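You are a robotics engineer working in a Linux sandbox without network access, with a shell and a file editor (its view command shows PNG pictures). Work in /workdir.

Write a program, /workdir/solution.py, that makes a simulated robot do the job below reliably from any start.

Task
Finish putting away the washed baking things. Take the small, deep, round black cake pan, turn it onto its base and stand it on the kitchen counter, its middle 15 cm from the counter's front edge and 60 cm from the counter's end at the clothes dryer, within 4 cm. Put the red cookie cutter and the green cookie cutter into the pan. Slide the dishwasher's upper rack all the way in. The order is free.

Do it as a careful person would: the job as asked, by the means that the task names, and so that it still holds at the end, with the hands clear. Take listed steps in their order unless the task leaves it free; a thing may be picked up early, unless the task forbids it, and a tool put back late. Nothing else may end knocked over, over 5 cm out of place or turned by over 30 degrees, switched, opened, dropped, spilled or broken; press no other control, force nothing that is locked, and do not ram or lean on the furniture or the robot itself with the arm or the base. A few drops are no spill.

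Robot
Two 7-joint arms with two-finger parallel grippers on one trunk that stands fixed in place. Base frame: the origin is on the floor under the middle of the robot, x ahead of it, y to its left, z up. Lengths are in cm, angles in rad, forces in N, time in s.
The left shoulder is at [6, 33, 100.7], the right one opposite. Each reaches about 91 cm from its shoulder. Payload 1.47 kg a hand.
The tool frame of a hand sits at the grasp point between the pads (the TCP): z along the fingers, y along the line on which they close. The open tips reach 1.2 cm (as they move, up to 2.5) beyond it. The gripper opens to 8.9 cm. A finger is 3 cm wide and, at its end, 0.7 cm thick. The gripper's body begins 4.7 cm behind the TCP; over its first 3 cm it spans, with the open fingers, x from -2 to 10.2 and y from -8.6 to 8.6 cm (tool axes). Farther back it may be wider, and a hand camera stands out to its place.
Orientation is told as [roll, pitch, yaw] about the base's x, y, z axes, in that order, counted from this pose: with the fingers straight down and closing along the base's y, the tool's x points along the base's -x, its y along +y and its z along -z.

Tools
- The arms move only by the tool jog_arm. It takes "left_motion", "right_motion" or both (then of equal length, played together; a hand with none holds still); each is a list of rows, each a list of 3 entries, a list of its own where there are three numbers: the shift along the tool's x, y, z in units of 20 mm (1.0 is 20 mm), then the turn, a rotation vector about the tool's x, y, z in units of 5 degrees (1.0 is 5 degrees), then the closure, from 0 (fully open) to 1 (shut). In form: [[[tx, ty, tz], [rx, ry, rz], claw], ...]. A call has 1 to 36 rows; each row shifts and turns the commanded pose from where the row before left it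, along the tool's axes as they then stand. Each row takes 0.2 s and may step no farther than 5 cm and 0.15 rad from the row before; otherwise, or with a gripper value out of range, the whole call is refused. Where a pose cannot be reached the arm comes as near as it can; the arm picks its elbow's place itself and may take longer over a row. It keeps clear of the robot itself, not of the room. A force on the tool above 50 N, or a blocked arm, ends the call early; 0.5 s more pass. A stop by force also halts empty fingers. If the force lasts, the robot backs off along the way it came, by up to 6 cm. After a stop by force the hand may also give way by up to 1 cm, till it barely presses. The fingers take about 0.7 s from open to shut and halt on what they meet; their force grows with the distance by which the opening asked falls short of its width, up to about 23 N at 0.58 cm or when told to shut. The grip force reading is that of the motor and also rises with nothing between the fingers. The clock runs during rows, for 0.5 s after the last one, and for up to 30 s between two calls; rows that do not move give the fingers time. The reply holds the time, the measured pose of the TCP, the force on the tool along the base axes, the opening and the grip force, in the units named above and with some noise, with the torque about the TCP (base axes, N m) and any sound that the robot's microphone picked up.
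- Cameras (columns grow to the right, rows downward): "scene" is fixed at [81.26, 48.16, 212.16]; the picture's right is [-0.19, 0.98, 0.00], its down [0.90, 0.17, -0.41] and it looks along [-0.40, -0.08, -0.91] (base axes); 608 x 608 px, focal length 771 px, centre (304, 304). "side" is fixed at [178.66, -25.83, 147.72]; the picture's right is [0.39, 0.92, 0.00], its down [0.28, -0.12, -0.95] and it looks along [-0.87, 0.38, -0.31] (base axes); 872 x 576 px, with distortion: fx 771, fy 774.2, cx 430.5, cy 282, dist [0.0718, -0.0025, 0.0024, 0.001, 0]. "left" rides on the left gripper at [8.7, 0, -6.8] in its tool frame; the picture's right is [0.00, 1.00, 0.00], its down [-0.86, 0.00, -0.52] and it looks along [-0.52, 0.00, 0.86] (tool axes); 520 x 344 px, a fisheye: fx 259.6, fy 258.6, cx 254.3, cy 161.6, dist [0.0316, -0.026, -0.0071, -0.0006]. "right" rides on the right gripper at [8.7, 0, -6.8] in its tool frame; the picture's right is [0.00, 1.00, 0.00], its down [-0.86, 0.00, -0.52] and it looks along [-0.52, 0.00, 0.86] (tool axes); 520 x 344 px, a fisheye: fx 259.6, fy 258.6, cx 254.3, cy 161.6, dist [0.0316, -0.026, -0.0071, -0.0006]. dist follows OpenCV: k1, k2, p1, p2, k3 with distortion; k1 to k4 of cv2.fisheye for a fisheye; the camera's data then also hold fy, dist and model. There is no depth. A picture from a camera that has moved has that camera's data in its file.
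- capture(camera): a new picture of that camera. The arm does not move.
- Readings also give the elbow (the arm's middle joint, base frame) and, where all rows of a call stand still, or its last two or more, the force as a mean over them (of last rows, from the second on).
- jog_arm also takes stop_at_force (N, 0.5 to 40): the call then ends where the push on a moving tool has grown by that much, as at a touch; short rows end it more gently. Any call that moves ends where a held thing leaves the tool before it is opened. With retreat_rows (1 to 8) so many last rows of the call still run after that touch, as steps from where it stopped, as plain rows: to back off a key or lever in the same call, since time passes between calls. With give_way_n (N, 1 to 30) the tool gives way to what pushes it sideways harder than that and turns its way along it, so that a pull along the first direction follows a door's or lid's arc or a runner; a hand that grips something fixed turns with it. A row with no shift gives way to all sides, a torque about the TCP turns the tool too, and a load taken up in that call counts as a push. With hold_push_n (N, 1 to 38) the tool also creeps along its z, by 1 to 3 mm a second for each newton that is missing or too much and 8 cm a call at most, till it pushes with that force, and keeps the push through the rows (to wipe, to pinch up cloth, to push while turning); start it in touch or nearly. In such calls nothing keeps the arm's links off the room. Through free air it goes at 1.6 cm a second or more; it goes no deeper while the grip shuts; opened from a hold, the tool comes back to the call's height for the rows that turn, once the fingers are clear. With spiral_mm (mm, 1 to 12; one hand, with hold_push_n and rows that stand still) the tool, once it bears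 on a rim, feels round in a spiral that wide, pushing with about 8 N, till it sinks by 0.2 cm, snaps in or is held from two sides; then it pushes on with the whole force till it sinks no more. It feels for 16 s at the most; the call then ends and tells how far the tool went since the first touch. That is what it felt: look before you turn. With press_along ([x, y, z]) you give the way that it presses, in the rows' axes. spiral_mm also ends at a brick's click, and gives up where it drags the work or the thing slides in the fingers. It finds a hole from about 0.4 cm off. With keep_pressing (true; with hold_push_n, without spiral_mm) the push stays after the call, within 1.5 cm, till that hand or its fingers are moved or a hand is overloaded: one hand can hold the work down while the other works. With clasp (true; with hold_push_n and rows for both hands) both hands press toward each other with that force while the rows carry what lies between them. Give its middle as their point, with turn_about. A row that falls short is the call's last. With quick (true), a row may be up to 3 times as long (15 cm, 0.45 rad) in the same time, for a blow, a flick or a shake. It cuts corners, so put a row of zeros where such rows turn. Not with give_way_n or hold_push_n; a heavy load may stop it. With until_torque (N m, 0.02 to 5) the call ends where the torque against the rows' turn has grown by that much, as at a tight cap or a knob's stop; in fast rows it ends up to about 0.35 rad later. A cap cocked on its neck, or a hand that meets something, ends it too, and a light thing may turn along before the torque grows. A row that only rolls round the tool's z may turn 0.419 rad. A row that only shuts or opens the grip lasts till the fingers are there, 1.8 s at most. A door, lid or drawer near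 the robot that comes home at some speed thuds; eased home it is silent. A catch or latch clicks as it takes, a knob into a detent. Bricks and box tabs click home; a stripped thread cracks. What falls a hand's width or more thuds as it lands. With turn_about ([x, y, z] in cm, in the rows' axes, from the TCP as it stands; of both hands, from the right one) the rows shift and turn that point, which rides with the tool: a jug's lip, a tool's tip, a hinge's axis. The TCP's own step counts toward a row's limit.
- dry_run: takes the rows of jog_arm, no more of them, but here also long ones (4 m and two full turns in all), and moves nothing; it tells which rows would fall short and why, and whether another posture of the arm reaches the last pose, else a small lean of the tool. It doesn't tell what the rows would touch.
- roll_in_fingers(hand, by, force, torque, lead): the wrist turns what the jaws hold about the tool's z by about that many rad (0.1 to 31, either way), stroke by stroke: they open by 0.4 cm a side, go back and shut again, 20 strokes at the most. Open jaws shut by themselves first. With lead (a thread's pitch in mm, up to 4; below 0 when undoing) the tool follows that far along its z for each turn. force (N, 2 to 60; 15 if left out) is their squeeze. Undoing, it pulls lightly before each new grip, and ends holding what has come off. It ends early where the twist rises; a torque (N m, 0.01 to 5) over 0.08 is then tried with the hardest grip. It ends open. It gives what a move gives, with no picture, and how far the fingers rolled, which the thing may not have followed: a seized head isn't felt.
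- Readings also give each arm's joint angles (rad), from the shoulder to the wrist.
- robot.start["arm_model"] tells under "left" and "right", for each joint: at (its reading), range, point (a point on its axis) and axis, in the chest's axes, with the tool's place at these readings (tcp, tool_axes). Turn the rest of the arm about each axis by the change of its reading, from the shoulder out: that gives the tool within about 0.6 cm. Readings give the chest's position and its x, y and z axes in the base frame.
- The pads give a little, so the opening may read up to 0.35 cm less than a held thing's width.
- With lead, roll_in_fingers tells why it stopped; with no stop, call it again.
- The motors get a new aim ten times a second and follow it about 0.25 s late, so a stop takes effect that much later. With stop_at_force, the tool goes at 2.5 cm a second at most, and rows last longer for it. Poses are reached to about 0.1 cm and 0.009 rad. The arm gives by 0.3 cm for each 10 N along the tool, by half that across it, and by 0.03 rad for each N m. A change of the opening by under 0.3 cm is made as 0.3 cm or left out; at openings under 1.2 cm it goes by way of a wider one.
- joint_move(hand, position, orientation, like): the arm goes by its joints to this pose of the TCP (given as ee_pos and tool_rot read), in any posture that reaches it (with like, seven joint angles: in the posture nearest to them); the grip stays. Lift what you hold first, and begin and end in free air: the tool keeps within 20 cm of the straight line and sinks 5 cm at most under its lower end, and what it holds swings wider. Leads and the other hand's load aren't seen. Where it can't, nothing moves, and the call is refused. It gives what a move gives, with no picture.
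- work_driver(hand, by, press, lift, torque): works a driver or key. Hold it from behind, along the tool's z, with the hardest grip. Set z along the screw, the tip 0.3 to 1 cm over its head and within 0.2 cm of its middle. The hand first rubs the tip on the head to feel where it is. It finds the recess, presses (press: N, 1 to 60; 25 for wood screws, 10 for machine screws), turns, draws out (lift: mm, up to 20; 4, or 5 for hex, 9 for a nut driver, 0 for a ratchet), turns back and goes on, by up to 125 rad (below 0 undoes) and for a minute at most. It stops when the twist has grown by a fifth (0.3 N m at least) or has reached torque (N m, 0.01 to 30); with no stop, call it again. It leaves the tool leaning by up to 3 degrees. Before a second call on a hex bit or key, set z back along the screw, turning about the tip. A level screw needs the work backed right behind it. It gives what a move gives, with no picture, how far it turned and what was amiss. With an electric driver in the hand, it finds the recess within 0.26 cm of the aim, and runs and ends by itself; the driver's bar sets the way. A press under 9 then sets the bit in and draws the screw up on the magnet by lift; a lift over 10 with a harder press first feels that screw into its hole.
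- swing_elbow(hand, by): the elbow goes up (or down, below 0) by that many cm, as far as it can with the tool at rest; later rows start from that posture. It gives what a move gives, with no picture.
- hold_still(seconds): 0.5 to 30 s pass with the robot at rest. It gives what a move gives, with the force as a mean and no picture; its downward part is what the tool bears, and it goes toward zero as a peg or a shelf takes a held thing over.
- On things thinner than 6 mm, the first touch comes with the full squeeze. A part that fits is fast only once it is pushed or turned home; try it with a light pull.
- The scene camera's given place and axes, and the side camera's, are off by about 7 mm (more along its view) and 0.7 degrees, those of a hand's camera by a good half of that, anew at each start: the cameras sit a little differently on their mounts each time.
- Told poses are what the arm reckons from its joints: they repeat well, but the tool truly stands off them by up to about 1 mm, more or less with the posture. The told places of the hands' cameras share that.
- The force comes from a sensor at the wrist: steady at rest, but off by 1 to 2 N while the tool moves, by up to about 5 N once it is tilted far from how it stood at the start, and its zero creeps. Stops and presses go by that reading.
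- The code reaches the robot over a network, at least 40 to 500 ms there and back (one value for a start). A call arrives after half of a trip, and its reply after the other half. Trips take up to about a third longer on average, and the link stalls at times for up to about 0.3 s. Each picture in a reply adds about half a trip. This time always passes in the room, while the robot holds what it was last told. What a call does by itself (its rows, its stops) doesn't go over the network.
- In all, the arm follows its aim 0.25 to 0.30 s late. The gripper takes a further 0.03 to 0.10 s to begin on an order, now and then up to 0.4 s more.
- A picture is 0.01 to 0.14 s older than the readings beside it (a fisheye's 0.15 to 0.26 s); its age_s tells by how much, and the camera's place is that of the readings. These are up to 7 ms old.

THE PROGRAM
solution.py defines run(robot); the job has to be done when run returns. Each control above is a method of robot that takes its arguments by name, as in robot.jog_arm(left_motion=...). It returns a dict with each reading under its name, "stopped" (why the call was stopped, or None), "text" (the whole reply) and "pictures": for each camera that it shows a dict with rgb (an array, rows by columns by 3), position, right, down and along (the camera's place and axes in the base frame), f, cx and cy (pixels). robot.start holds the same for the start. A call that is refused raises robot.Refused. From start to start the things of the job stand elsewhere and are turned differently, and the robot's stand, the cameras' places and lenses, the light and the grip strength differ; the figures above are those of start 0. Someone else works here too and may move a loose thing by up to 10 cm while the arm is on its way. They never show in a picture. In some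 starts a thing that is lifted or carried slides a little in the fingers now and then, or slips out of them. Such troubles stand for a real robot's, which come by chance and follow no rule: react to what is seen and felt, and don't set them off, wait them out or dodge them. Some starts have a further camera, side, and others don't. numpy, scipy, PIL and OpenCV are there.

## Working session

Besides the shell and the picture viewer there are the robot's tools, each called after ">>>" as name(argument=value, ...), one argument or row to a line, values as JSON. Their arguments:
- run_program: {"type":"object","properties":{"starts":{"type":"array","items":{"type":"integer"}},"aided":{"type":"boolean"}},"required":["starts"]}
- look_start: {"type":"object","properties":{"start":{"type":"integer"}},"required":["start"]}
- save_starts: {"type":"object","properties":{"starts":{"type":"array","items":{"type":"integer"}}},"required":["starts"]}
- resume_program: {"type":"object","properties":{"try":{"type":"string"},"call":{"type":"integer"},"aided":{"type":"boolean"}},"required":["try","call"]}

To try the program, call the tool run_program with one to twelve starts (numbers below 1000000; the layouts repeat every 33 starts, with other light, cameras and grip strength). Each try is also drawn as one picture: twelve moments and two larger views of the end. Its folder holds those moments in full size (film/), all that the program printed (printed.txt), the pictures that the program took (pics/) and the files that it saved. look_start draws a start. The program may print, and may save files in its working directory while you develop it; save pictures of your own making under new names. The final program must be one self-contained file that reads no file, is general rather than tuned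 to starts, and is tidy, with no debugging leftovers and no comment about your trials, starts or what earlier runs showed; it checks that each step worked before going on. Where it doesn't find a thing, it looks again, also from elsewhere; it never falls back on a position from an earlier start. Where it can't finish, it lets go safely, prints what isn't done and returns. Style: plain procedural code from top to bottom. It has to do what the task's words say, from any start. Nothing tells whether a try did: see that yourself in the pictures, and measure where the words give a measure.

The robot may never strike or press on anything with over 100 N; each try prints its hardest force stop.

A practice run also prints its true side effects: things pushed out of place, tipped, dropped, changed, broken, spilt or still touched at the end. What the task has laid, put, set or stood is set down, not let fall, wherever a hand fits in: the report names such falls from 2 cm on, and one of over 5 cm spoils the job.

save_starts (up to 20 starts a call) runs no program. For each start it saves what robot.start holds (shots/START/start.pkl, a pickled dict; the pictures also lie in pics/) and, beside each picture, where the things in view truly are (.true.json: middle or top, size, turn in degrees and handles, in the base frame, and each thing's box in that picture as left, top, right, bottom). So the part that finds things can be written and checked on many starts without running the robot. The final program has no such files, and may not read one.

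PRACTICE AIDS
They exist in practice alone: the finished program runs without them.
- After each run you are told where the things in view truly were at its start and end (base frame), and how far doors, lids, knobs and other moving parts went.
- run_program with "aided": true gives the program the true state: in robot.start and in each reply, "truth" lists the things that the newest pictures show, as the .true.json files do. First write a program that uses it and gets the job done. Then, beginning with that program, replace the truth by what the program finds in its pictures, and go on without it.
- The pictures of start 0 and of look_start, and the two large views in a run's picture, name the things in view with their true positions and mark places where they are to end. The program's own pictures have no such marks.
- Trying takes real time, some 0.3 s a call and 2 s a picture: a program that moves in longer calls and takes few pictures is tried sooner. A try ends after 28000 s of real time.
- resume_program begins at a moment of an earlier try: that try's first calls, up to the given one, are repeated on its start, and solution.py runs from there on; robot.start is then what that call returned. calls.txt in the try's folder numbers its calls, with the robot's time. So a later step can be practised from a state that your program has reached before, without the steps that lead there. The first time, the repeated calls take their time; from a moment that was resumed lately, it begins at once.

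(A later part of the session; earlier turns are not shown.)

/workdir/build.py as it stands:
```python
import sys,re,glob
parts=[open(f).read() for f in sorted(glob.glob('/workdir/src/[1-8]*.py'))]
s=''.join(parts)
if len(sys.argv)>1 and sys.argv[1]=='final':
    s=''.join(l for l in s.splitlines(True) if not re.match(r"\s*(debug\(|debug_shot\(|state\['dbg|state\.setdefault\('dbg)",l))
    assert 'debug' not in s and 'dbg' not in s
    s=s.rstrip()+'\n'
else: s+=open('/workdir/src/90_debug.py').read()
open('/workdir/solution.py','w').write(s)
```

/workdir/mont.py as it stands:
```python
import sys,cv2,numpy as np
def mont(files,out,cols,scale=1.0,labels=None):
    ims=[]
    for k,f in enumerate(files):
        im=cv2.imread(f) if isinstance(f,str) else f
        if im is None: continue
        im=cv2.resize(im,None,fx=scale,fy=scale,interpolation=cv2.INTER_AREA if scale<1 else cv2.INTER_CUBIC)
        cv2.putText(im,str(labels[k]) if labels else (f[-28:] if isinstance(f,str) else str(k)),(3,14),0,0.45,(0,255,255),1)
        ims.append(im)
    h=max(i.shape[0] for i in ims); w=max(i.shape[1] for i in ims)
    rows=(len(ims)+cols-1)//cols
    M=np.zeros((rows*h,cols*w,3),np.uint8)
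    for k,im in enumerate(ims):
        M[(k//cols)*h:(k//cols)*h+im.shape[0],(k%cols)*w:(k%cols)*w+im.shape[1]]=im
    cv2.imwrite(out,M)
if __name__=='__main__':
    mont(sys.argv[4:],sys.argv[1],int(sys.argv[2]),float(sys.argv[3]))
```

View /workdir/runs/015_start158/film.png

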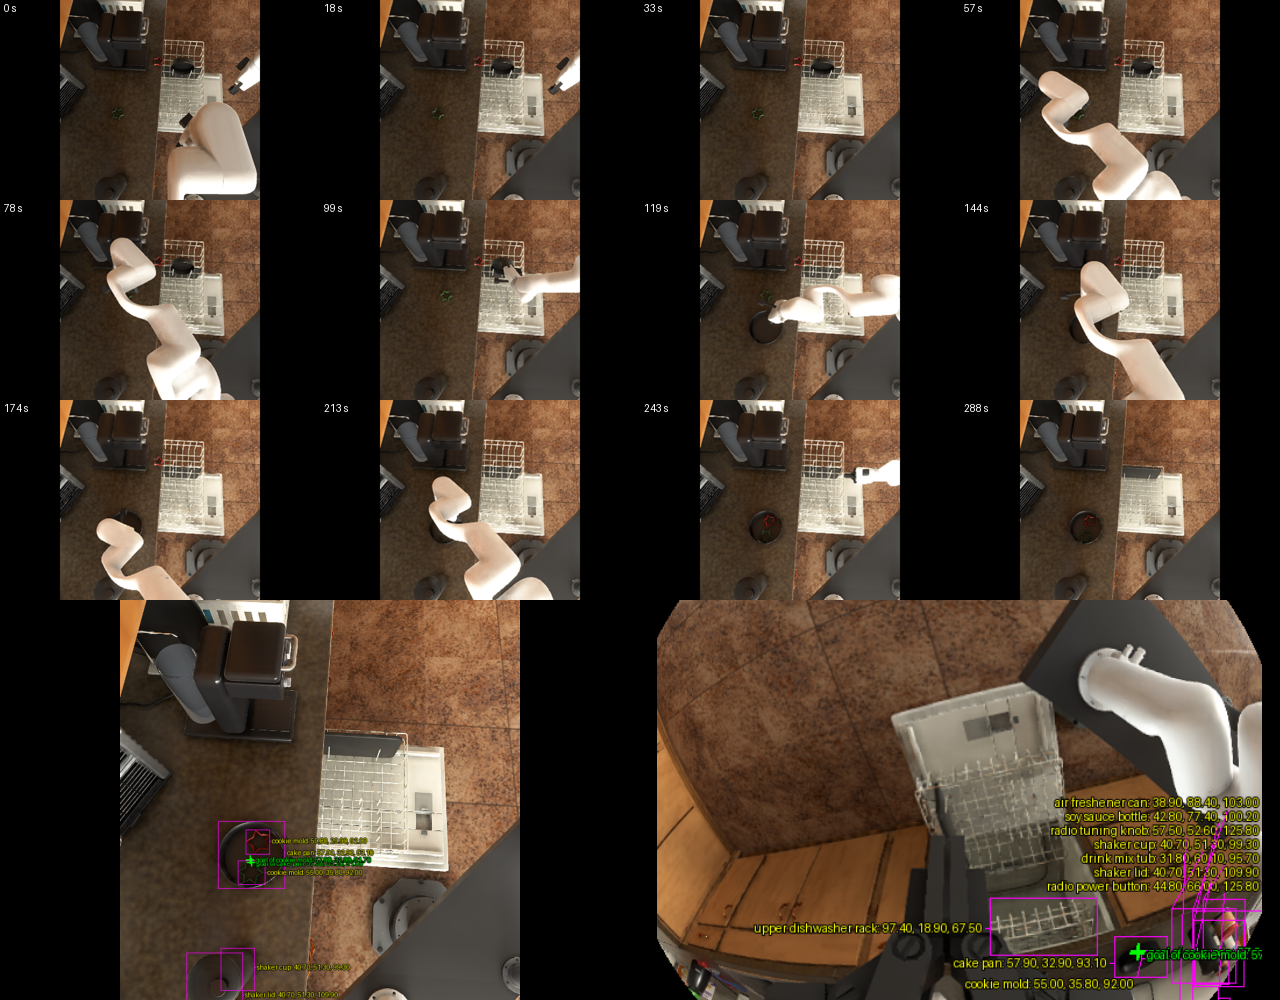

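>>> run_program(
  starts=[200,311,412,513,614,715,816,917],
)

```text
start 200: the program ran to its end; ended at 313 s after 154 calls; force stops 0; side effects: none; picture: runs/016_start200/film.png
truly, at the start (base frame, cm): cake pan middle [73.8, -15.8, 73.3], turned -135.0 degrees; left counter top [66.5, 28.3, 91.0], turned -135.0 degrees; cookie mold middle [69.2, 33.3, 91.6], turned 164.0 degrees; cookie mold middle [71.4, 16.4, 91.6], turned -45.0 degrees; upper dishwasher rack middle [75.5, -3.0, 67.5], slid to 36.0 (shut 0.0, open 38.0); shaker lid middle [44.2, 54.8, 109.9], turned -135.0 degrees; shaker cup middle [44.2, 54.8, 99.3], turned -135.0 degrees; radio tuning knob middle [61.0, 56.1, 125.8], turned to 40.0 degrees (shut 0.0, open 240.0)
truly, at the end (base frame, cm): cake pan middle [60.9, 36.7, 93.1], turned -163.0 degrees; left counter top [66.5, 28.3, 91.0], turned -135.0 degrees; cookie mold middle [57.6, 37.3, 92.0], turned 165.0 degrees; cookie mold middle [63.9, 35.1, 92.0], turned 59.0 degrees; upper dishwasher rack middle [101.0, 22.4, 67.5], slid to -0.0 (shut 0.0, open 38.0); shaker lid middle [44.2, 54.8, 109.9], turned -135.0 degrees; radio power button middle [48.4, 69.6, 125.8], slid to -0.0 (shut 0.0, open 0.3); drink mix tub middle [35.3, 63.6, 95.7], turned -90.0 degrees; shaker cup middle [44.2, 54.8, 99.3], turned -135.0 degrees; radio tuning knob middle [61.0, 56.1, 125.8], turned to 40.0 degrees (shut 0.0, open 240.0); soy sauce bottle middle [46.3, 81.0, 100.2], turned -85.0 degrees; air freshener can middle [42.4, 91.9, 103.0], turned -85.0 degrees
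truly, parts that move: upper dishwasher rack slides from 0 (shut) to 380 (open) mm: 360 at the start, -0 to 360 on the way, -0 at the end; radio tuning knob turns from 0 (shut) to 240 (open) degrees: 40 at the start, 40 to 40 on the way, 40 at the end; radio power button slides from 0 (shut) to 3 (open) mm: -0 at the start, -0 to -0 on the way, -0 at the end; cup size dial turns from 0 (shut) to 120 (open) degrees: 60 at the start, 60 to 60 on the way, 60 at the end; brew button slides from 0 (shut) to 3 (open) mm: -0 at the start, -0 to -0 on the way, -0 at the end; brewer lid turns from 0 (shut) to 80 (open) degrees: -0 at the start, -0 to -0 on the way, -0 at the end; bug lamp switch turns from 0 (shut) to 40 (open) degrees: -0 at the start, -0 to -0 on the way, -0 at the end; towel chest top drawer slides from 0 (shut) to 370 (open) mm: 0 at the start, 0 to 0 on the way, 0 at the end
Done.

start 311: the program ran to its end; ended at 314 s after 141 calls; force stops 0; side effects: none; picture: runs/016_start311/film.png
truly, at the start (base frame, cm): cake pan middle [73.8, -15.8, 73.3], turned -135.0 degrees; left counter top [66.5, 28.3, 91.0], turned -135.0 degrees; cookie mold middle [62.3, 26.0, 91.6], turned -18.0 degrees; cookie mold middle [74.4, 37.2, 91.6], turned 41.0 degrees; upper dishwasher rack middle [75.5, -3.0, 67.5], slid to 36.0 (shut 0.0, open 38.0); shaker lid middle [44.2, 54.8, 109.9], turned -135.0 degrees; shaker cup middle [44.2, 54.8, 99.3], turned -135.0 degrees
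truly, at the end (base frame, cm): cake pan middle [61.0, 37.0, 93.1], turned -164.0 degrees; left counter top [66.5, 28.3, 91.0], turned -135.0 degrees; cookie mold middle [64.2, 38.4, 92.0], turned -153.0 degrees; cookie mold middle [57.8, 36.3, 92.0], turned 17.0 degrees; upper dishwasher rack middle [101.0, 22.4, 67.5], slid to -0.0 (shut 0.0, open 38.0); shaker lid middle [44.2, 54.8, 109.9], turned -135.0 degrees; radio power button middle [48.4, 69.6, 125.8], slid to -0.0 (shut 0.0, open 0.3); drink mix tub middle [35.3, 63.6, 95.7], turned -90.0 degrees; shaker cup middle [44.2, 54.8, 99.3], turned -135.0 degrees; radio tuning knob middle [61.0, 56.1, 125.8], turned to 40.0 degrees (shut 0.0, open 240.0); soy sauce bottle middle [46.3, 81.0, 100.2], turned -85.0 degrees; air freshener can middle [42.4, 91.9, 103.0], turned -85.0 degrees
truly, parts that move: upper dishwasher rack slides from 0 (shut) to 380 (open) mm: 360 at the start, -0 to 360 on the way, -0 at the end; radio tuning knob turns from 0 (shut) to 240 (open) degrees: 40 at the start, 40 to 40 on the way, 40 at the end; radio power button slides from 0 (shut) to 3 (open) mm: -0 at the start, -0 to -0 on the way, -0 at the end; cup size dial turns from 0 (shut) to 120 (open) degrees: 60 at the start, 60 to 60 on the way, 60 at the end; brew button slides from 0 (shut) to 3 (open) mm: -0 at the start, -0 to -0 on the way, -0 at the end; brewer lid turns from 0 (shut) to 80 (open) degrees: -0 at the start, -0 to -0 on the way, -0 at the end; bug lamp switch turns from 0 (shut) to 40 (open) degrees: -0 at the start, -0 to -0 on the way, -0 at the end; towel chest top drawer slides from 0 (shut) to 370 (open) mm: 0 at the start, 0 to 0 on the way, 0 at the end
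Done.

start 412: the program ran to its end; ended at 256 s after 135 calls; force stops 0; side effects: none; picture: runs/016_start412/film.png
truly, at the start (base frame, cm): cake pan middle [66.8, -15.9, 73.3], turned -135.0 degrees; left counter top [59.4, 28.3, 91.0], turned -135.0 degrees; cookie mold middle [64.3, 32.0, 91.6], turned -158.0 degrees; cookie mold middle [57.6, 24.0, 91.6], turned -81.0 degrees; upper dishwasher rack middle [68.4, -3.0, 67.5], slid to 36.0 (shut 0.0, open 38.0); shaker lid middle [37.1, 54.8, 109.9], turned -135.0 degrees; radio tuning knob middle [54.0, 56.1, 125.8], turned to 40.0 degrees (shut 0.0, open 240.0); shaker cup middle [37.1, 54.8, 99.3], turned -135.0 degrees; cup size dial middle [74.3, 6.7, 113.2], turned to 60.0 degrees (shut 0.0, open 120.0)
truly, at the end (base frame, cm): cake pan middle [54.3, 36.6, 93.1], turned -137.0 degrees; left counter top [59.4, 28.3, 91.0], turned -135.0 degrees; cookie mold middle [54.4, 33.2, 92.0], turned 179.0 degrees; cookie mold middle [53.4, 40.1, 92.0], turned -75.0 degrees; upper dishwasher rack middle [93.9, 22.4, 67.5], slid to -0.0 (shut 0.0, open 38.0); shaker lid middle [37.1, 54.8, 109.9], turned -135.0 degrees; radio power button middle [41.3, 69.6, 125.8], slid to -0.0 (shut 0.0, open 0.3); drink mix tub middle [28.3, 63.6, 95.7], turned -90.0 degrees; shaker cup middle [37.1, 54.8, 99.3], turned -135.0 degrees; radio tuning knob middle [54.0, 56.1, 125.8], turned to 40.0 degrees (shut 0.0, open 240.0); soy sauce bottle middle [39.2, 81.0, 100.2], turned -85.0 degrees; air freshener can middle [35.4, 91.9, 103.0], turned -85.0 degrees
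truly, parts that move: upper dishwasher rack slides from 0 (shut) to 380 (open) mm: 360 at the start, -0 to 360 on the way, -0 at the end; radio tuning knob turns from 0 (shut) to 240 (open) degrees: 40 at the start, 40 to 40 on the way, 40 at the end; cup size dial turns from 0 (shut) to 120 (open) degrees: 60 at the start, 60 to 60 on the way, 60 at the end; radio power button slides from 0 (shut) to 3 (open) mm: -0 at the start, -0 to -0 on the way, -0 at the end; brew button slides from 0 (shut) to 3 (open) mm: -0 at the start, -0 to -0 on the way, -0 at the end; brewer lid turns from 0 (shut) to 80 (open) degrees: -0 at the start, -0 to -0 on the way, -0 at the end; bug lamp switch turns from 0 (shut) to 40 (open) degrees: -0 at the start, -0 to -0 on the way, -0 at the end; bug lamp tray slides from 0 (shut) to 60 (open) mm: 0 at the start, 0 to 0 on the way, 0 at the end
Done.

start 513: the program ran to its end; ended at 238 s after 116 calls; force stops 0; side effects: none; picture: runs/016_start513/film.png
truly, at the start (base frame, cm): cake pan middle [70.3, -19.4, 73.3], turned -135.0 degrees; left counter top [62.9, 24.8, 91.0], turned -135.0 degrees; cookie mold middle [62.5, 13.3, 91.6], turned -82.0 degrees; cookie mold middle [56.4, 18.9, 91.6], turned -81.0 degrees; upper dishwasher rack middle [72.0, -6.6, 67.5], slid to 36.0 (shut 0.0, open 38.0); shaker lid middle [40.6, 51.3, 109.9], turned -135.0 degrees; cup size dial middle [77.8, 3.2, 113.2], turned to 60.0 degrees (shut 0.0, open 120.0); shaker cup middle [40.6, 51.3, 99.3], turned -135.0 degrees
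truly, at the end (base frame, cm): cake pan middle [57.4, 32.8, 93.1], turned -167.0 degrees; left counter top [62.9, 24.8, 91.0], turned -135.0 degrees; cookie mold middle [58.9, 29.6, 92.0], turned -68.0 degrees; cookie mold middle [56.6, 36.2, 92.0], turned -75.0 degrees; upper dishwasher rack middle [97.4, 18.9, 67.5], slid to -0.0 (shut 0.0, open 38.0); radio power button middle [44.8, 66.1, 125.8], slid to -0.0 (shut 0.0, open 0.3); shaker lid middle [40.6, 51.3, 109.9], turned -135.0 degrees; drink mix tub middle [31.8, 60.1, 95.7], turned -90.0 degrees; shaker cup middle [40.6, 51.3, 99.3], turned -135.0 degrees; radio tuning knob middle [57.5, 52.6, 125.8], turned to 40.0 degrees (shut 0.0, open 240.0); soy sauce bottle middle [42.8, 77.4, 100.2], turned -85.0 degrees; air freshener can middle [38.9, 88.4, 103.0], turned -85.0 degrees
truly, parts that move: upper dishwasher rack slides from 0 (shut) to 380 (open) mm: 360 at the start, -0 to 360 on the way, -0 at the end; cup size dial turns from 0 (shut) to 120 (open) degrees: 60 at the start, 60 to 60 on the way, 60 at the end; radio power button slides from 0 (shut) to 3 (open) mm: -0 at the start, -0 to -0 on the way, -0 at the end; radio tuning knob turns from 0 (shut) to 240 (open) degrees: 40 at the start, 40 to 40 on the way, 40 at the end; brew button slides from 0 (shut) to 3 (open) mm: -0 at the start, -0 to -0 on the way, -0 at the end; brewer lid turns from 0 (shut) to 80 (open) degrees: -0 at the start, -0 to -0 on the way, -0 at the end; bug lamp switch turns from 0 (shut) to 40 (open) degrees: -0 at the start, -0 to -0 on the way, -0 at the end; bug lamp tray slides from 0 (shut) to 60 (open) mm: 0 at the start, 0 to 0 on the way, 0 at the end
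Done.

start 614: the program ran to its end; ended at 367 s after 156 calls; force stops 0; side effects: none; picture: runs/016_start614/film.png
truly, at the start (base frame, cm): cake pan middle [66.8, -15.9, 73.3], turned -135.0 degrees; left counter top [59.4, 28.3, 91.0], turned -135.0 degrees; cookie mold middle [59.0, 30.0, 91.6], turned 54.0 degrees; cookie mold middle [53.1, 25.1, 91.6], turned 159.0 degrees; upper dishwasher rack middle [68.4, -3.0, 67.5], slid to 36.0 (shut 0.0, open 38.0); shaker lid middle [37.1, 54.8, 109.9], turned -135.0 degrees; cup size dial middle [74.3, 6.7, 113.2], turned to 60.0 degrees (shut 0.0, open 120.0); radio tuning knob middle [54.0, 56.1, 125.8], turned to 40.0 degrees (shut 0.0, open 240.0); shaker cup middle [37.1, 54.8, 99.3], turned -135.0 degrees; brew button middle [80.3, 1.1, 113.2], slid to -0.0 (shut 0.0, open 0.3)
truly, at the end (base frame, cm): cake pan middle [54.4, 36.2, 93.1], turned -166.0 degrees; left counter top [59.4, 28.3, 91.0], turned -135.0 degrees; cookie mold middle [56.6, 33.9, 92.0], turned 45.0 degrees; cookie mold middle [51.1, 38.3, 92.0], turned 59.0 degrees; upper dishwasher rack middle [93.9, 22.4, 67.5], slid to -0.0 (shut 0.0, open 38.0); shaker lid middle [37.1, 54.8, 109.9], turned -135.0 degrees; radio power button middle [41.3, 69.6, 125.8], slid to -0.0 (shut 0.0, open 0.3); drink mix tub middle [28.3, 63.6, 95.7], turned -90.0 degrees; shaker cup middle [37.1, 54.8, 99.3], turned -135.0 degrees; radio tuning knob middle [54.0, 56.1, 125.8], turned to 40.0 degrees (shut 0.0, open 240.0); soy sauce bottle middle [39.2, 81.0, 100.2], turned -85.0 degrees; air freshener can middle [35.4, 91.9, 103.0], turned -85.0 degrees
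truly, parts that move: upper dishwasher rack slides from 0 (shut) to 380 (open) mm: 360 at the start, -0 to 360 on the way, -0 at the end; cup size dial turns from 0 (shut) to 120 (open) degrees: 60 at the start, 60 to 60 on the way, 60 at the end; radio tuning knob turns from 0 (shut) to 240 (open) degrees: 40 at the start, 40 to 40 on the way, 40 at the end; brew button slides from 0 (shut) to 3 (open) mm: -0 at the start, -0 to -0 on the way, -0 at the end; radio power button slides from 0 (shut) to 3 (open) mm: -0 at the start, -0 to -0 on the way, -0 at the end; brewer lid turns from 0 (shut) to 80 (open) degrees: -0 at the start, -0 to -0 on the way, -0 at the end; bug lamp tray slides from 0 (shut) to 60 (open) mm: 0 at the start, 0 to 0 on the way, 0 at the end; towel chest top drawer slides from 0 (shut) to 370 (open) mm: 0 at the start, 0 to 0 on the way, 0 at the end
Done.

start 715: the program ran to its end; ended at 254 s after 119 calls; force stops 0; side effects: none; picture: runs/016_start715/film.png
truly, at the start (base frame, cm): cake pan middle [70.3, -19.4, 73.3], turned -135.0 degrees; left counter top [62.9, 24.8, 91.0], turned -135.0 degrees; cookie mold middle [80.7, 22.6, 91.6], turned 68.0 degrees; cookie mold middle [74.9, 14.8, 91.6], turned -146.0 degrees; upper dishwasher rack middle [72.0, -6.6, 67.5], slid to 36.0 (shut 0.0, open 38.0); shaker lid middle [40.6, 51.3, 109.9], turned -135.0 degrees; cup size dial middle [77.8, 3.2, 113.2], turned to 60.0 degrees (shut 0.0, open 120.0); shaker cup middle [40.6, 51.3, 99.3], turned -135.0 degrees
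truly, at the end (base frame, cm): cake pan middle [57.8, 33.1, 93.1], turned -168.0 degrees; left counter top [62.9, 24.8, 91.0], turned -135.0 degrees; cookie mold middle [55.0, 35.8, 92.0], turned 58.0 degrees; cookie mold middle [60.5, 31.4, 92.0], turned 59.0 degrees; upper dishwasher rack middle [97.4, 18.9, 67.5], slid to -0.0 (shut 0.0, open 38.0); radio power button middle [44.8, 66.1, 125.8], slid to -0.0 (shut 0.0, open 0.3); shaker lid middle [40.6, 51.3, 109.9], turned -135.0 degrees; drink mix tub middle [31.8, 60.1, 95.7], turned -90.0 degrees; shaker cup middle [40.6, 51.3, 99.3], turned -135.0 degrees; radio tuning knob middle [57.5, 52.6, 125.8], turned to 40.0 degrees (shut 0.0, open 240.0); soy sauce bottle middle [42.8, 77.4, 100.2], turned -85.0 degrees; air freshener can middle [38.9, 88.4, 103.0], turned -85.0 degrees
truly, parts that move: upper dishwasher rack slides from 0 (shut) to 380 (open) mm: 360 at the start, -0 to 360 on the way, -0 at the end; cup size dial turns from 0 (shut) to 120 (open) degrees: 60 at the start, 60 to 60 on the way, 60 at the end; radio tuning knob turns from 0 (shut) to 240 (open) degrees: 40 at the start, 40 to 40 on the way, 40 at the end; radio power button slides from 0 (shut) to 3 (open) mm: -0 at the start, -0 to -0 on the way, -0 at the end; brew button slides from 0 (shut) to 3 (open) mm: -0 at the start, -0 to -0 on the way, -0 at the end; brewer lid turns from 0 (shut) to 80 (open) degrees: -0 at the start, -0 to -0 on the way, -0 at the end; bug lamp switch turns from 0 (shut) to 40 (open) degrees: -0 at the start, -0 to -0 on the way, -0 at the end; bug lamp tray slides from 0 (shut) to 60 (open) mm: 0 at the start, 0 to 0 on the way, 0 at the end
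Done.

start 816: the program ran to its end; ended at 288 s after 141 calls; force stops 0; side effects: none; picture: runs/016_start816/film.png
truly, at the start (base frame, cm): cake pan middle [70.3, -19.4, 73.3], turned -135.0 degrees; left counter top [62.9, 24.8, 91.0], turned -135.0 degrees; cookie mold middle [65.0, 27.2, 91.6], turned -8.0 degrees; cookie mold middle [76.6, 18.5, 91.6], turned 18.0 degrees; upper dishwasher rack middle [72.0, -6.6, 67.5], slid to 36.0 (shut 0.0, open 38.0); shaker lid middle [40.6, 51.3, 109.9], turned -135.0 degrees; shaker cup middle [40.6, 51.3, 99.3], turned -135.0 degrees; cup size dial middle [77.8, 3.2, 113.2], turned to 60.0 degrees (shut 0.0, open 120.0); radio tuning knob middle [57.5, 52.6, 125.8], turned to 40.0 degrees (shut 0.0, open 240.0)
truly, at the end (base frame, cm): cake pan middle [57.2, 33.2, 93.1], turned -168.0 degrees; left counter top [62.9, 24.8, 91.0], turned -135.0 degrees; cookie mold middle [56.2, 29.8, 92.0], turned -15.0 degrees; cookie mold middle [57.4, 37.1, 92.0], turned -5.0 degrees; upper dishwasher rack middle [97.4, 18.9, 67.5], slid to -0.0 (shut 0.0, open 38.0); radio power button middle [44.8, 66.1, 125.8], slid to -0.0 (shut 0.0, open 0.3); shaker lid middle [40.6, 51.3, 109.9], turned -135.0 degrees; drink mix tub middle [31.8, 60.1, 95.7], turned -90.0 degrees; shaker cup middle [40.6, 51.3, 99.3], turned -135.0 degrees; radio tuning knob middle [57.5, 52.6, 125.8], turned to 40.0 degrees (shut 0.0, open 240.0); soy sauce bottle middle [42.8, 77.4, 100.2], turned -85.0 degrees; air freshener can middle [38.9, 88.4, 103.0], turned -85.0 degrees
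truly, parts that move: upper dishwasher rack slides from 0 (shut) to 380 (open) mm: 360 at the start, -0 to 360 on the way, -0 at the end; cup size dial turns from 0 (shut) to 120 (open) degrees: 60 at the start, 60 to 60 on the way, 60 at the end; radio tuning knob turns from 0 (shut) to 240 (open) degrees: 40 at the start, 40 to 40 on the way, 40 at the end; radio power button slides from 0 (shut) to 3 (open) mm: -0 at the start, -0 to -0 on the way, -0 at the end; brew button slides from 0 (shut) to 3 (open) mm: -0 at the start, -0 to -0 on the way, -0 at the end; brewer lid turns from 0 (shut) to 80 (open) degrees: -0 at the start, -0 to -0 on the way, -0 at the end; bug lamp switch turns from 0 (shut) to 40 (open) degrees: -0 at the start, -0 to -0 on the way, -0 at the end; bug lamp tray slides from 0 (shut) to 60 (open) mm: 0 at the start, 0 to 0 on the way, 0 at the end
Done.

start 917: the program ran to its end; ended at 432 s after 207 calls; force stops 0; side effects: none; picture: runs/016_start917/film.png
truly, at the start (base frame, cm): cake pan middle [70.3, -19.4, 73.3], turned -135.0 degrees; left counter top [62.9, 24.8, 91.0], turned -135.0 degrees; cookie mold middle [75.4, -2.9, 91.6], turned -160.0 degrees; cookie mold middle [66.7, 32.0, 91.6], turned 127.0 degrees; upper dishwasher rack middle [72.0, -6.6, 67.5], slid to 36.0 (shut 0.0, open 38.0); shaker lid middle [40.6, 51.3, 109.9], turned -135.0 degrees; shaker cup middle [40.6, 51.3, 99.3], turned -135.0 degrees; radio tuning knob middle [57.5, 52.6, 125.8], turned to 40.0 degrees (shut 0.0, open 240.0)
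truly, at the end (base frame, cm): cake pan middle [57.7, 33.1, 93.1], turned -165.0 degrees; left counter top [62.9, 24.8, 91.0], turned -135.0 degrees; cookie mold middle [61.1, 32.2, 92.0], turned -105.0 degrees; cookie mold middle [54.2, 34.0, 92.0], turned 165.0 degrees; upper dishwasher rack middle [97.4, 18.9, 67.5], slid to -0.0 (shut 0.0, open 38.0); shaker lid middle [40.6, 51.3, 109.9], turned -135.0 degrees; radio power button middle [44.8, 66.1, 125.8], slid to -0.0 (shut 0.0, open 0.3); drink mix tub middle [31.8, 60.1, 95.7], turned -90.0 degrees; shaker cup middle [40.6, 51.3, 99.3], turned -135.0 degrees; radio tuning knob middle [57.5, 52.6, 125.8], turned to 40.0 degrees (shut 0.0, open 240.0); soy sauce bottle middle [42.8, 77.4, 100.2], turned -85.0 degrees; air freshener can middle [38.9, 88.4, 103.0], turned -85.0 degrees
truly, parts that move: upper dishwasher rack slides from 0 (shut) to 380 (open) mm: 360 at the start, -0 to 360 on the way, -0 at the end; radio tuning knob turns from 0 (shut) to 240 (open) degrees: 40 at the start, 40 to 40 on the way, 40 at the end; cup size dial turns from 0 (shut) to 120 (open) degrees: 60 at the start, 60 to 60 on the way, 60 at the end; brew button slides from 0 (shut) to 3 (open) mm: -0 at the start, -0 to -0 on the way, -0 at the end; brewer lid turns from 0 (shut) to 80 (open) degrees: -0 at the start, -0 to -0 on the way, -0 at the end; bug lamp switch turns from 0 (shut) to 40 (open) degrees: -0 at the start, -0 to -0 on the way, -0 at the end; bug lamp tray slides from 0 (shut) to 60 (open) mm: 0 at the start, 0 to 0 on the way, 0 at the end; towel chest top drawer slides from 0 (shut) to 370 (open) mm: 0 at the start, 0 to 0 on the way, 0 at the end
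Trouble: the fingers did not close on the cutter
Trouble: the red cutter is not where it was
Done.
```

View /workdir/runs/016_start917/film.png

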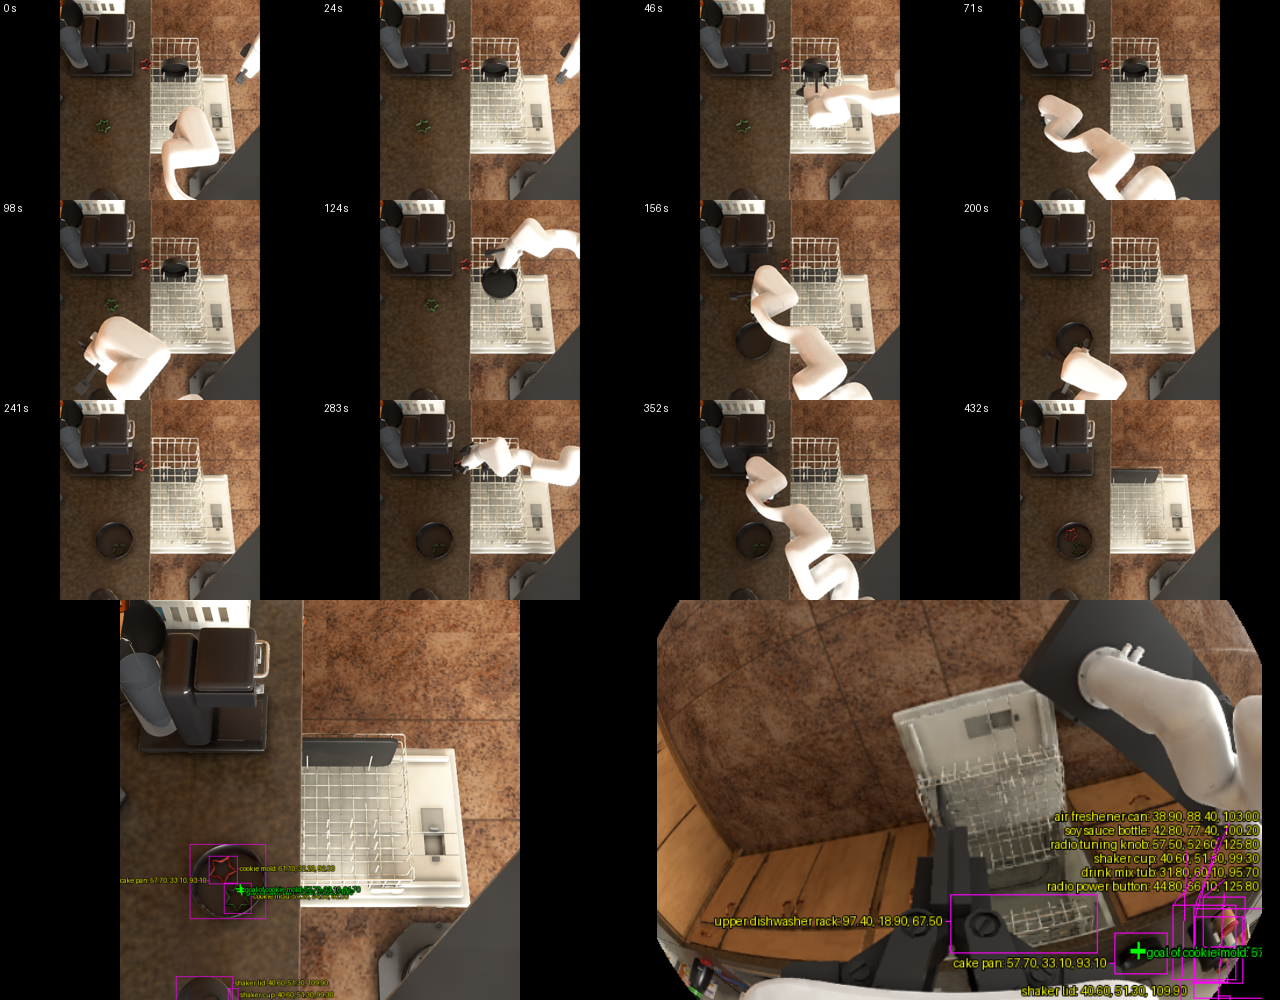

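```bash
cd /workdir/runs/016_start917 && ls . pics | head -120 && cut -c1-260 calls.txt | sed -n 1,210p | grep -v joint_move | head -150
```

```text
.:
calls.txt
film
film.png
pics
printed.txt
solution.py

pics:
000_left.json
000_left.png
000_right.json
000_right.png
000_scene.json
000_scene.png
000_side.json
000_side.png
006_left.json
006_left.png
024_right.json
024_right.png
030_scene.json
030_scene.png
035_right.json
035_right.png
044_left.json
044_left.png
053_left.json
053_left.png
063_left.json
063_left.png
074_right.json
074_right.png
082_scene.json
082_scene.png
095_left.json
095_left.png
100_left.json
100_left.png
114_left.json
114_left.png
123_left.json
123_left.png
129_scene.json
129_scene.png
134_right.json
134_right.png
155_left.json
155_left.png
170_right.json
170_right.png
178_right.json
178_right.png
193_left.json
193_left.png
196_left.json
196_left.png
210_left.json
210_left.png
218_left.json
218_left.png
243_left.json
243_left.png
4 9.6 s jog_arm
5 9.8 s capture
18 31.2 s jog_arm
19 31.5 s capture
24 39.1 s capture
27 47.8 s jog_arm
28 48.0 s capture
34 67.2 s jog_arm
35 67.4 s capture
36 69.0 s jog_arm
37 71.4 s jog_arm
38 74.0 s jog_arm
39 75.3 s jog_arm
40 76.6 s jog_arm
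41 78.8 s jog_arm
42 79.0 s capture
43 82.2 s jog_arm
44 83.2 s jog_arm
45 84.5 s jog_arm
46 86.3 s jog_arm
49 91.7 s jog_arm
50 92.0 s capture
57 110.1 s jog_arm
58 110.4 s capture
59 112.0 s jog_arm
60 115.4 s jog_arm
61 116.9 s jog_arm
62 119.7 s jog_arm
63 123.6 s jog_arm
64 123.9 s capture
65 128.7 s jog_arm
66 132.3 s jog_arm
67 133.6 s jog_arm
68 136.2 s jog_arm
74 146.1 s jog_arm
75 146.3 s capture
78 158.8 s jog_arm
79 159.1 s capture
80 160.6 s jog_arm
81 163.0 s jog_arm
82 165.8 s jog_arm
83 167.0 s jog_arm
84 168.5 s jog_arm
85 171.1 s jog_arm
86 173.4 s jog_arm
87 176.7 s jog_arm
88 178.0 s jog_arm
89 180.3 s jog_arm
90 183.3 s jog_arm
91 183.6 s capture
92 184.8 s jog_arm
93 188.5 s jog_arm
94 189.5 s jog_arm
95 190.9 s jog_arm
96 192.9 s jog_arm
98 197.7 s jog_arm
99 197.9 s capture
104 205.4 s capture
107 218.6 s jog_arm
108 218.8 s capture
109 220.5 s jog_arm
110 222.7 s jog_arm
111 226.1 s jog_arm
112 227.6 s jog_arm
113 228.8 s jog_arm
114 229.9 s jog_arm
125 256.3 s jog_arm
126 256.6 s capture
139 281.6 s jog_arm
140 281.9 s capture
141 283.4 s jog_arm
142 285.8 s jog_arm
143 289.1 s jog_arm
144 290.2 s jog_arm
145 292.0 s jog_arm
146 294.8 s jog_arm
147 295.0 s capture
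148 296.5 s jog_arm
149 300.3 s jog_arm
150 301.2 s jog_arm
151 302.6 s jog_arm
152 304.6 s jog_arm
159 317.8 s jog_arm
160 318.0 s capture
162 330.4 s jog_arm
163 330.6 s capture
164 332.3 s jog_arm
165 334.7 s jog_arm
166 338.7 s jog_arm
167 339.8 s jog_arm
168 341.4 s jog_arm
169 344.2 s jog_arm
170 346.6 s jog_arm
171 349.5 s jog_arm
172 350.9 s jog_arm
173 352.5 s jog_arm
174 355.0 s jog_arm
175 355.2 s capture
176 359.1 s jog_arm
177 360.1 s jog_arm
178 361.4 s jog_arm
179 363.3 s jog_arm
182 368.2 s jog_arm
183 368.4 s capture
190 382.9 s jog_arm
191 383.9 s jog_arm
192 387.4 s jog_arm
193 389.8 s jog_arm
194 397.8 s jog_arm
195 404.1 s jog_arm
196 412.1 s jog_arm
197 414.2 s jog_arm
204 427.5 s jog_arm
205 427.7 s capture
```

```bash
cd /workdir/runs/016_start917 && python3 -c "
from PIL import Image, ImageDraw
names=['123_left','129_scene','134_right','155_left','170_right','178_right','193_left','196_left','210_left']
W,H=520,344
im=Image.new('RGB',(3*W,3*H))
for i,n in enumerate(names):
    a=Image.open('pics/'+n+'.png').convert('RGB'); a.thumbnail((W,H)); ImageDraw.Draw(a).text((5,5),n,fill='yellow'); im.paste(a,((i%3)*W,(i//3)*H))
im.save('/workdir/pics/m917.png')
"; cat pics/134_right.json | head -c 900; ls film
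```

```text
{"position": [66.78, -17.67, 99.8], "right": [-0.8643, 0.5029, -0.0003], "down": [0.1455, 0.2506, 0.9571], "along": [0.4814, 0.8272, -0.2898], "f": 259.6, "cx": 254.3, "cy": 161.6, "fy": 258.6, "dist": [0.0316, -0.026, -0.0071, -0.0006], "model": "fisheye", "age_s": 0.192}00_0s.png
01_24s.png
02_46s.png
03_71s.png
04_98s.png
05_124s.png
06_156s.png
07_200s.png
08_241s.png
09_283s.png
10_352s.png
11_432s.png
```

View /workdir/pics/m917.png

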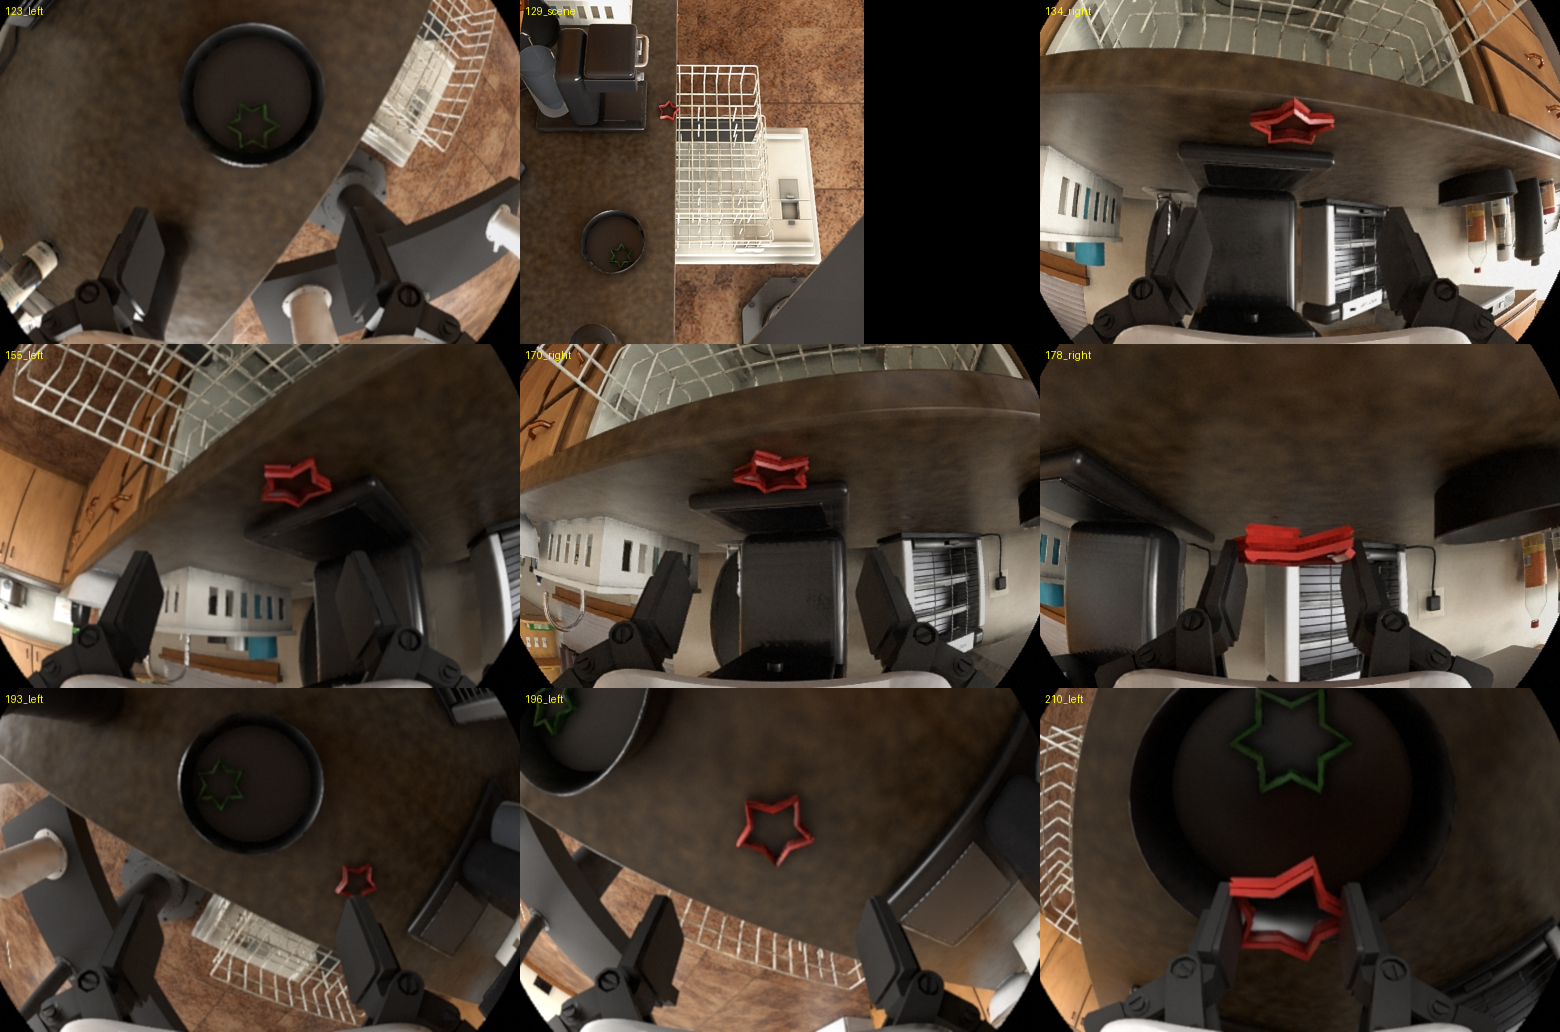

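```bash
cd /workdir && cat t_held.py | head -60; sed -n 1,60p shots.py; cat runs/016_start917/pics/000_right.json; echo; cat runs/016_start917/printed.txt
```

```text
from dev import *
import re
def spot_at(picture,colour,height):
    step, tips = 0.2, STAR_TIPS[colour]
    points = grid(np.arange(-25, 62, step), np.arange(-5, 42, step), COUNTER_Z + height)
    whole = dict(picture, clear=np.ones_like(picture["clear"]))
    seen = np.nan_to_num(sample(whole, tint(picture, colour), points))
    scores = np.max([cv2.filter2D(seen, -1, star_filter(tips, angle, step), borderType=cv2.BORDER_CONSTANT)
                     for angle in np.linspace(0, 2 * np.pi / tips, 10, endpoint=False)], 0)
    scores = cv2.GaussianBlur(scores, (0, 0), 1.0)
    best = np.unravel_index(scores.argmax(), scores.shape)
    return points[best][:2],scores[best]
ims=[];lab=[]
for d in sorted(glob.glob('runs/0[01][0129]_*')):
    try: L=open(d+'/log.txt').read().split('\n')
    except: continue
    col=None
    for l in L:
        if l.startswith('grip'): col=l.split()[1]
        if l.startswith('drop'): drop=np.array(re.findall(r'\[(.*?)\]',l)[0].split(),float); want=True
        if l.startswith('shot') and col and want:
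            want=False; n=int(l.split()[1]); pic,s=loadshot(f'{d}/shot_{n:03d}.pkl')
            if s['camera']=='scene' or gap(s['camera'])>6.5: continue
            tr=[(to_room(t['centre']),t['tilt']) for t in (s['truth'] or []) if t['name']=='cookie mold' and t['centre'][2]>93]
            h=(tr[0][0][2]-91+0.2) if tr else 6.0
            xy,sc=spot_at(pic,col,h)
            print(d[5:],n,col,'score %.2f'%sc,'seen-plan',(xy-drop).round(1), ('true-plan %s h %.1f tilt %d'%((tr[0][0][:2]-drop).round(1),h,tr[0][1])) if tr else '')
            if len(ims)<12 and (sc<0.45 or len(ims)<4): ims.append(cv2.convertScaleAbs(s['pic']['rgb'][:,:,::-1],alpha=1.3)); lab.append(f'{d[5:]} {n} {sc:.2f}')
mont(ims,'v/a.png',3,1.0,lab)
import sys,glob,pickle,numpy as np,cv2
from mont import mont
def show(run,idx=None,cols=3,scale=1.2,out='v/a.png',gain=1.0):
    ims=[];lab=[]
    for f in sorted(glob.glob(f'runs/{run}*/shot_*.pkl')):
        n=int(f[-7:-4])
        if idx and n not in idx: continue
        s=pickle.load(open(f,'rb')); im=s['pic']['rgb'][:,:,::-1]
        if im.shape[0]>400: im=cv2.resize(im,None,fx=344/im.shape[0],fy=344/im.shape[0],interpolation=cv2.INTER_AREA)
        ims.append(cv2.convertScaleAbs(im,alpha=gain)); lab.append(f'{f[5:-13]} {n} {s["camera"]}')
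    mont(ims,out,cols,scale,lab)
if __name__=='__main__': show(sys.argv[1],[int(a) for a in sys.argv[2:]],gain=1.3)
{"position": [26.73, -16.98, 126.67], "right": [0.0016, 1.0, 0.0018], "down": [0.8557, -0.0023, 0.5175], "along": [0.5175, 0.0007, -0.8557], "f": 259.6, "cx": 254.3, "cy": 161.6, "fy": 258.6, "dist": [0.0316, -0.026, -0.0071, -0.0006], "model": "fisheye", "age_s": 0.181}
Trouble: the fingers did not close on the cutter
Trouble: the red cutter is not where it was
Done.
```

```bash
cd /workdir && python3 build.py && cat src/90_debug.py && cat dev.py
```

```text
import pickle, time
_t0 = time.process_time()
_print = print


def log(*a):
    with open('log.txt', 'a') as f:
        _print(*a, file=f)


def print(*a):
    _print(*a)
    log(*a)


def debug(*a):
    r = state["reading"]
    extra = ''
    if a[0] in ('jog', 'swing'):
        h = a[1]
        extra = f"t={r['clock']} p={tool_pose(h)[0].round(2)} F={np.round(np.array(r[h+'_wrist_force'])@state['axes'],1)} M={np.round(np.array(r[h+'_moment'])@state['axes'],2)} w={r[h+'_grip_width']} g={r[h+'_grasp_force']} stop={(r['stopped'] or '')[:110]} " + ' | '.join(l for l in r['text'].split('\n') if not any(l.startswith(k) for k in ('clock', 'left_', 'right_', 'chest', 'left joints', 'right joints', 'truth', 'stopped')))[:200]
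    if a[0] == 'room':
        extra = f"origin {state['origin'].round(2)} heading {np.degrees(np.arctan2(state['axes'][1, 0], state['axes'][0, 0])):.2f} robot {to_room([0, 0, 0]).round(2)} mounts { {k: v.round(2).tolist() for k, v in state['mounts'].items()} }"
    if a[0] == 'plan':
        extra = f"cpu={time.process_time() - _t0:.0f}"
    log(*a, extra)


def debug_save(r, camera):
    state['n'] = state.get('n', 0) + 1
    truth = [(t['name'][:5], to_room(t['centre']).round(1).tolist(), t['tilt'], t['yaw']) for t in r.get('truth', []) if t['name'] in ('cake pan', 'cookie mold')]
    log('shot', state['n'], camera, truth)
    pickle.dump(dict(pic=r['pictures'][camera], camera=camera, truth=r.get('truth'), reading={k: v for k, v in state['reading'].items() if k != 'pictures'},
                     origin=state['origin'], axes=state['axes'], mounts=dict(state['mounts']), pan=state['pan'], cutters=dict(state['cutters'])), open(f"shot_{state['n']:03d}.pkl", 'wb'))


def look(camera):
    r = state["robot"].capture(camera=camera)
    debug_save(r, camera)
    return prepared(r["pictures"][camera], camera)


def debug_shot(camera):
    debug_save(state["robot"].capture(camera=camera), camera)
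from cam import loadpic,Kof,drawbox; from mont import mont; import truth,cam,pickle,glob,sys,time
exec(''.join(open(f).read() for f in sorted(glob.glob('/workdir/src/[1-8]*.py'))))
def debug(*a): pass
def debug_shot(*a): pass
def setup(i,base=False):
    s,T=truth.load(i); o,K=Kof(i)
    state.update(reading=dict(s),origin=o,axes=K,arms={h:{k:np.array(v,float) for k,v in s['arm_model'][h].items()} for h in HANDS},mounts={},pan=None,cutters={},opening={h:8.9 for h in HANDS},end_found=True,rack_shut=False,working=None)
    state['rest']={h:joints(h) for h in HANDS}
    if base: state.update(origin=np.zeros(3),axes=np.eye(3))
    return s,T,o,K
def loadshot(f):
    s=pickle.load(open(f,'rb')); state.setdefault('mounts',{}); state.update(reading=s['reading'],origin=s['origin'],axes=s['axes'])
    for k in ('mounts','pan','cutters'):
        if k in s: state[k]=s[k]
    return prepared(s['pic'],s['camera']),s
def drawpan(pic,pan,im=None,col=(0,255,0),sc=2,gain=1.5):
    if im is None: im=cv2.resize(cv2.convertScaleAbs(pic['rgb'][:,:,::-1],alpha=gain),None,fx=sc,fy=sc,interpolation=cv2.INTER_CUBIC)
    e,_,sh=pan_edges(pic,np.array([pan[0]]),np.array([pan[1]]))
    for r,c in e[0][sh[0]]:
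        if abs(r)<2000 and abs(c)<2000: cv2.circle(im,(int((c+.5)*sc),int((r+.5)*sc)),1,col,-1)
    return im
PAN0=(np.array([46.4,-13.05,73.3]),unit([-.996,0,.087]))
```

>>> run_program(
  starts=[917],
  aided=true,
)

```text
start 917: the program ran to its end; ended at 323 s after 153 calls; force stops 0; side effects: none; picture: runs/017_start917/film.png
truly, at the start (base frame, cm): cake pan middle [70.3, -19.4, 73.3], turned -135.0 degrees; left counter top [62.9, 24.8, 91.0], turned -135.0 degrees; cookie mold middle [75.4, -2.9, 91.6], turned -160.0 degrees; cookie mold middle [66.7, 32.0, 91.6], turned 127.0 degrees; upper dishwasher rack middle [72.0, -6.6, 67.5], slid to 36.0 (shut 0.0, open 38.0); shaker lid middle [40.6, 51.3, 109.9], turned -135.0 degrees; shaker cup middle [40.6, 51.3, 99.3], turned -135.0 degrees; radio tuning knob middle [57.5, 52.6, 125.8], turned to 40.0 degrees (shut 0.0, open 240.0)
truly, at the end (base frame, cm): cake pan middle [57.9, 33.1, 93.1], turned -165.0 degrees; left counter top [62.9, 24.8, 91.0], turned -135.0 degrees; cookie mold middle [60.9, 31.5, 92.0], turned -32.0 degrees; cookie mold middle [54.3, 33.9, 92.0], turned 165.0 degrees; upper dishwasher rack middle [97.4, 18.9, 67.5], slid to -0.0 (shut 0.0, open 38.0); radio power button middle [44.8, 66.1, 125.8], slid to -0.0 (shut 0.0, open 0.3); shaker lid middle [40.6, 51.3, 109.9], turned -135.0 degrees; drink mix tub middle [31.8, 60.1, 95.7], turned -90.0 degrees; shaker cup middle [40.6, 51.3, 99.3], turned -135.0 degrees; radio tuning knob middle [57.5, 52.6, 125.8], turned to 40.0 degrees (shut 0.0, open 240.0); soy sauce bottle middle [42.8, 77.4, 100.2], turned -85.0 degrees; air freshener can middle [38.9, 88.4, 103.0], turned -85.0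 degrees
truly, parts that move: upper dishwasher rack slides from 0 (shut) to 380 (open) mm: 360 at the start, -0 to 360 on the way, -0 at the end; radio tuning knob turns from 0 (shut) to 240 (open) degrees: 40 at the start, 40 to 40 on the way, 40 at the end; cup size dial turns from 0 (shut) to 120 (open) degrees: 60 at the start, 60 to 60 on the way, 60 at the end; brew button slides from 0 (shut) to 3 (open) mm: -0 at the start, -0 to -0 on the way, -0 at the end; brewer lid turns from 0 (shut) to 80 (open) degrees: -0 at the start, -0 to -0 on the way, -0 at the end; bug lamp switch turns from 0 (shut) to 40 (open) degrees: -0 at the start, -0 to -0 on the way, -0 at the end; bug lamp tray slides from 0 (shut) to 60 (open) mm: 0 at the start, 0 to 0 on the way, 0 at the end; towel chest top drawer slides from 0 (shut) to 370 (open) mm: 0 at the start, 0 to 0 on the way, 0 at the end
Done.
```

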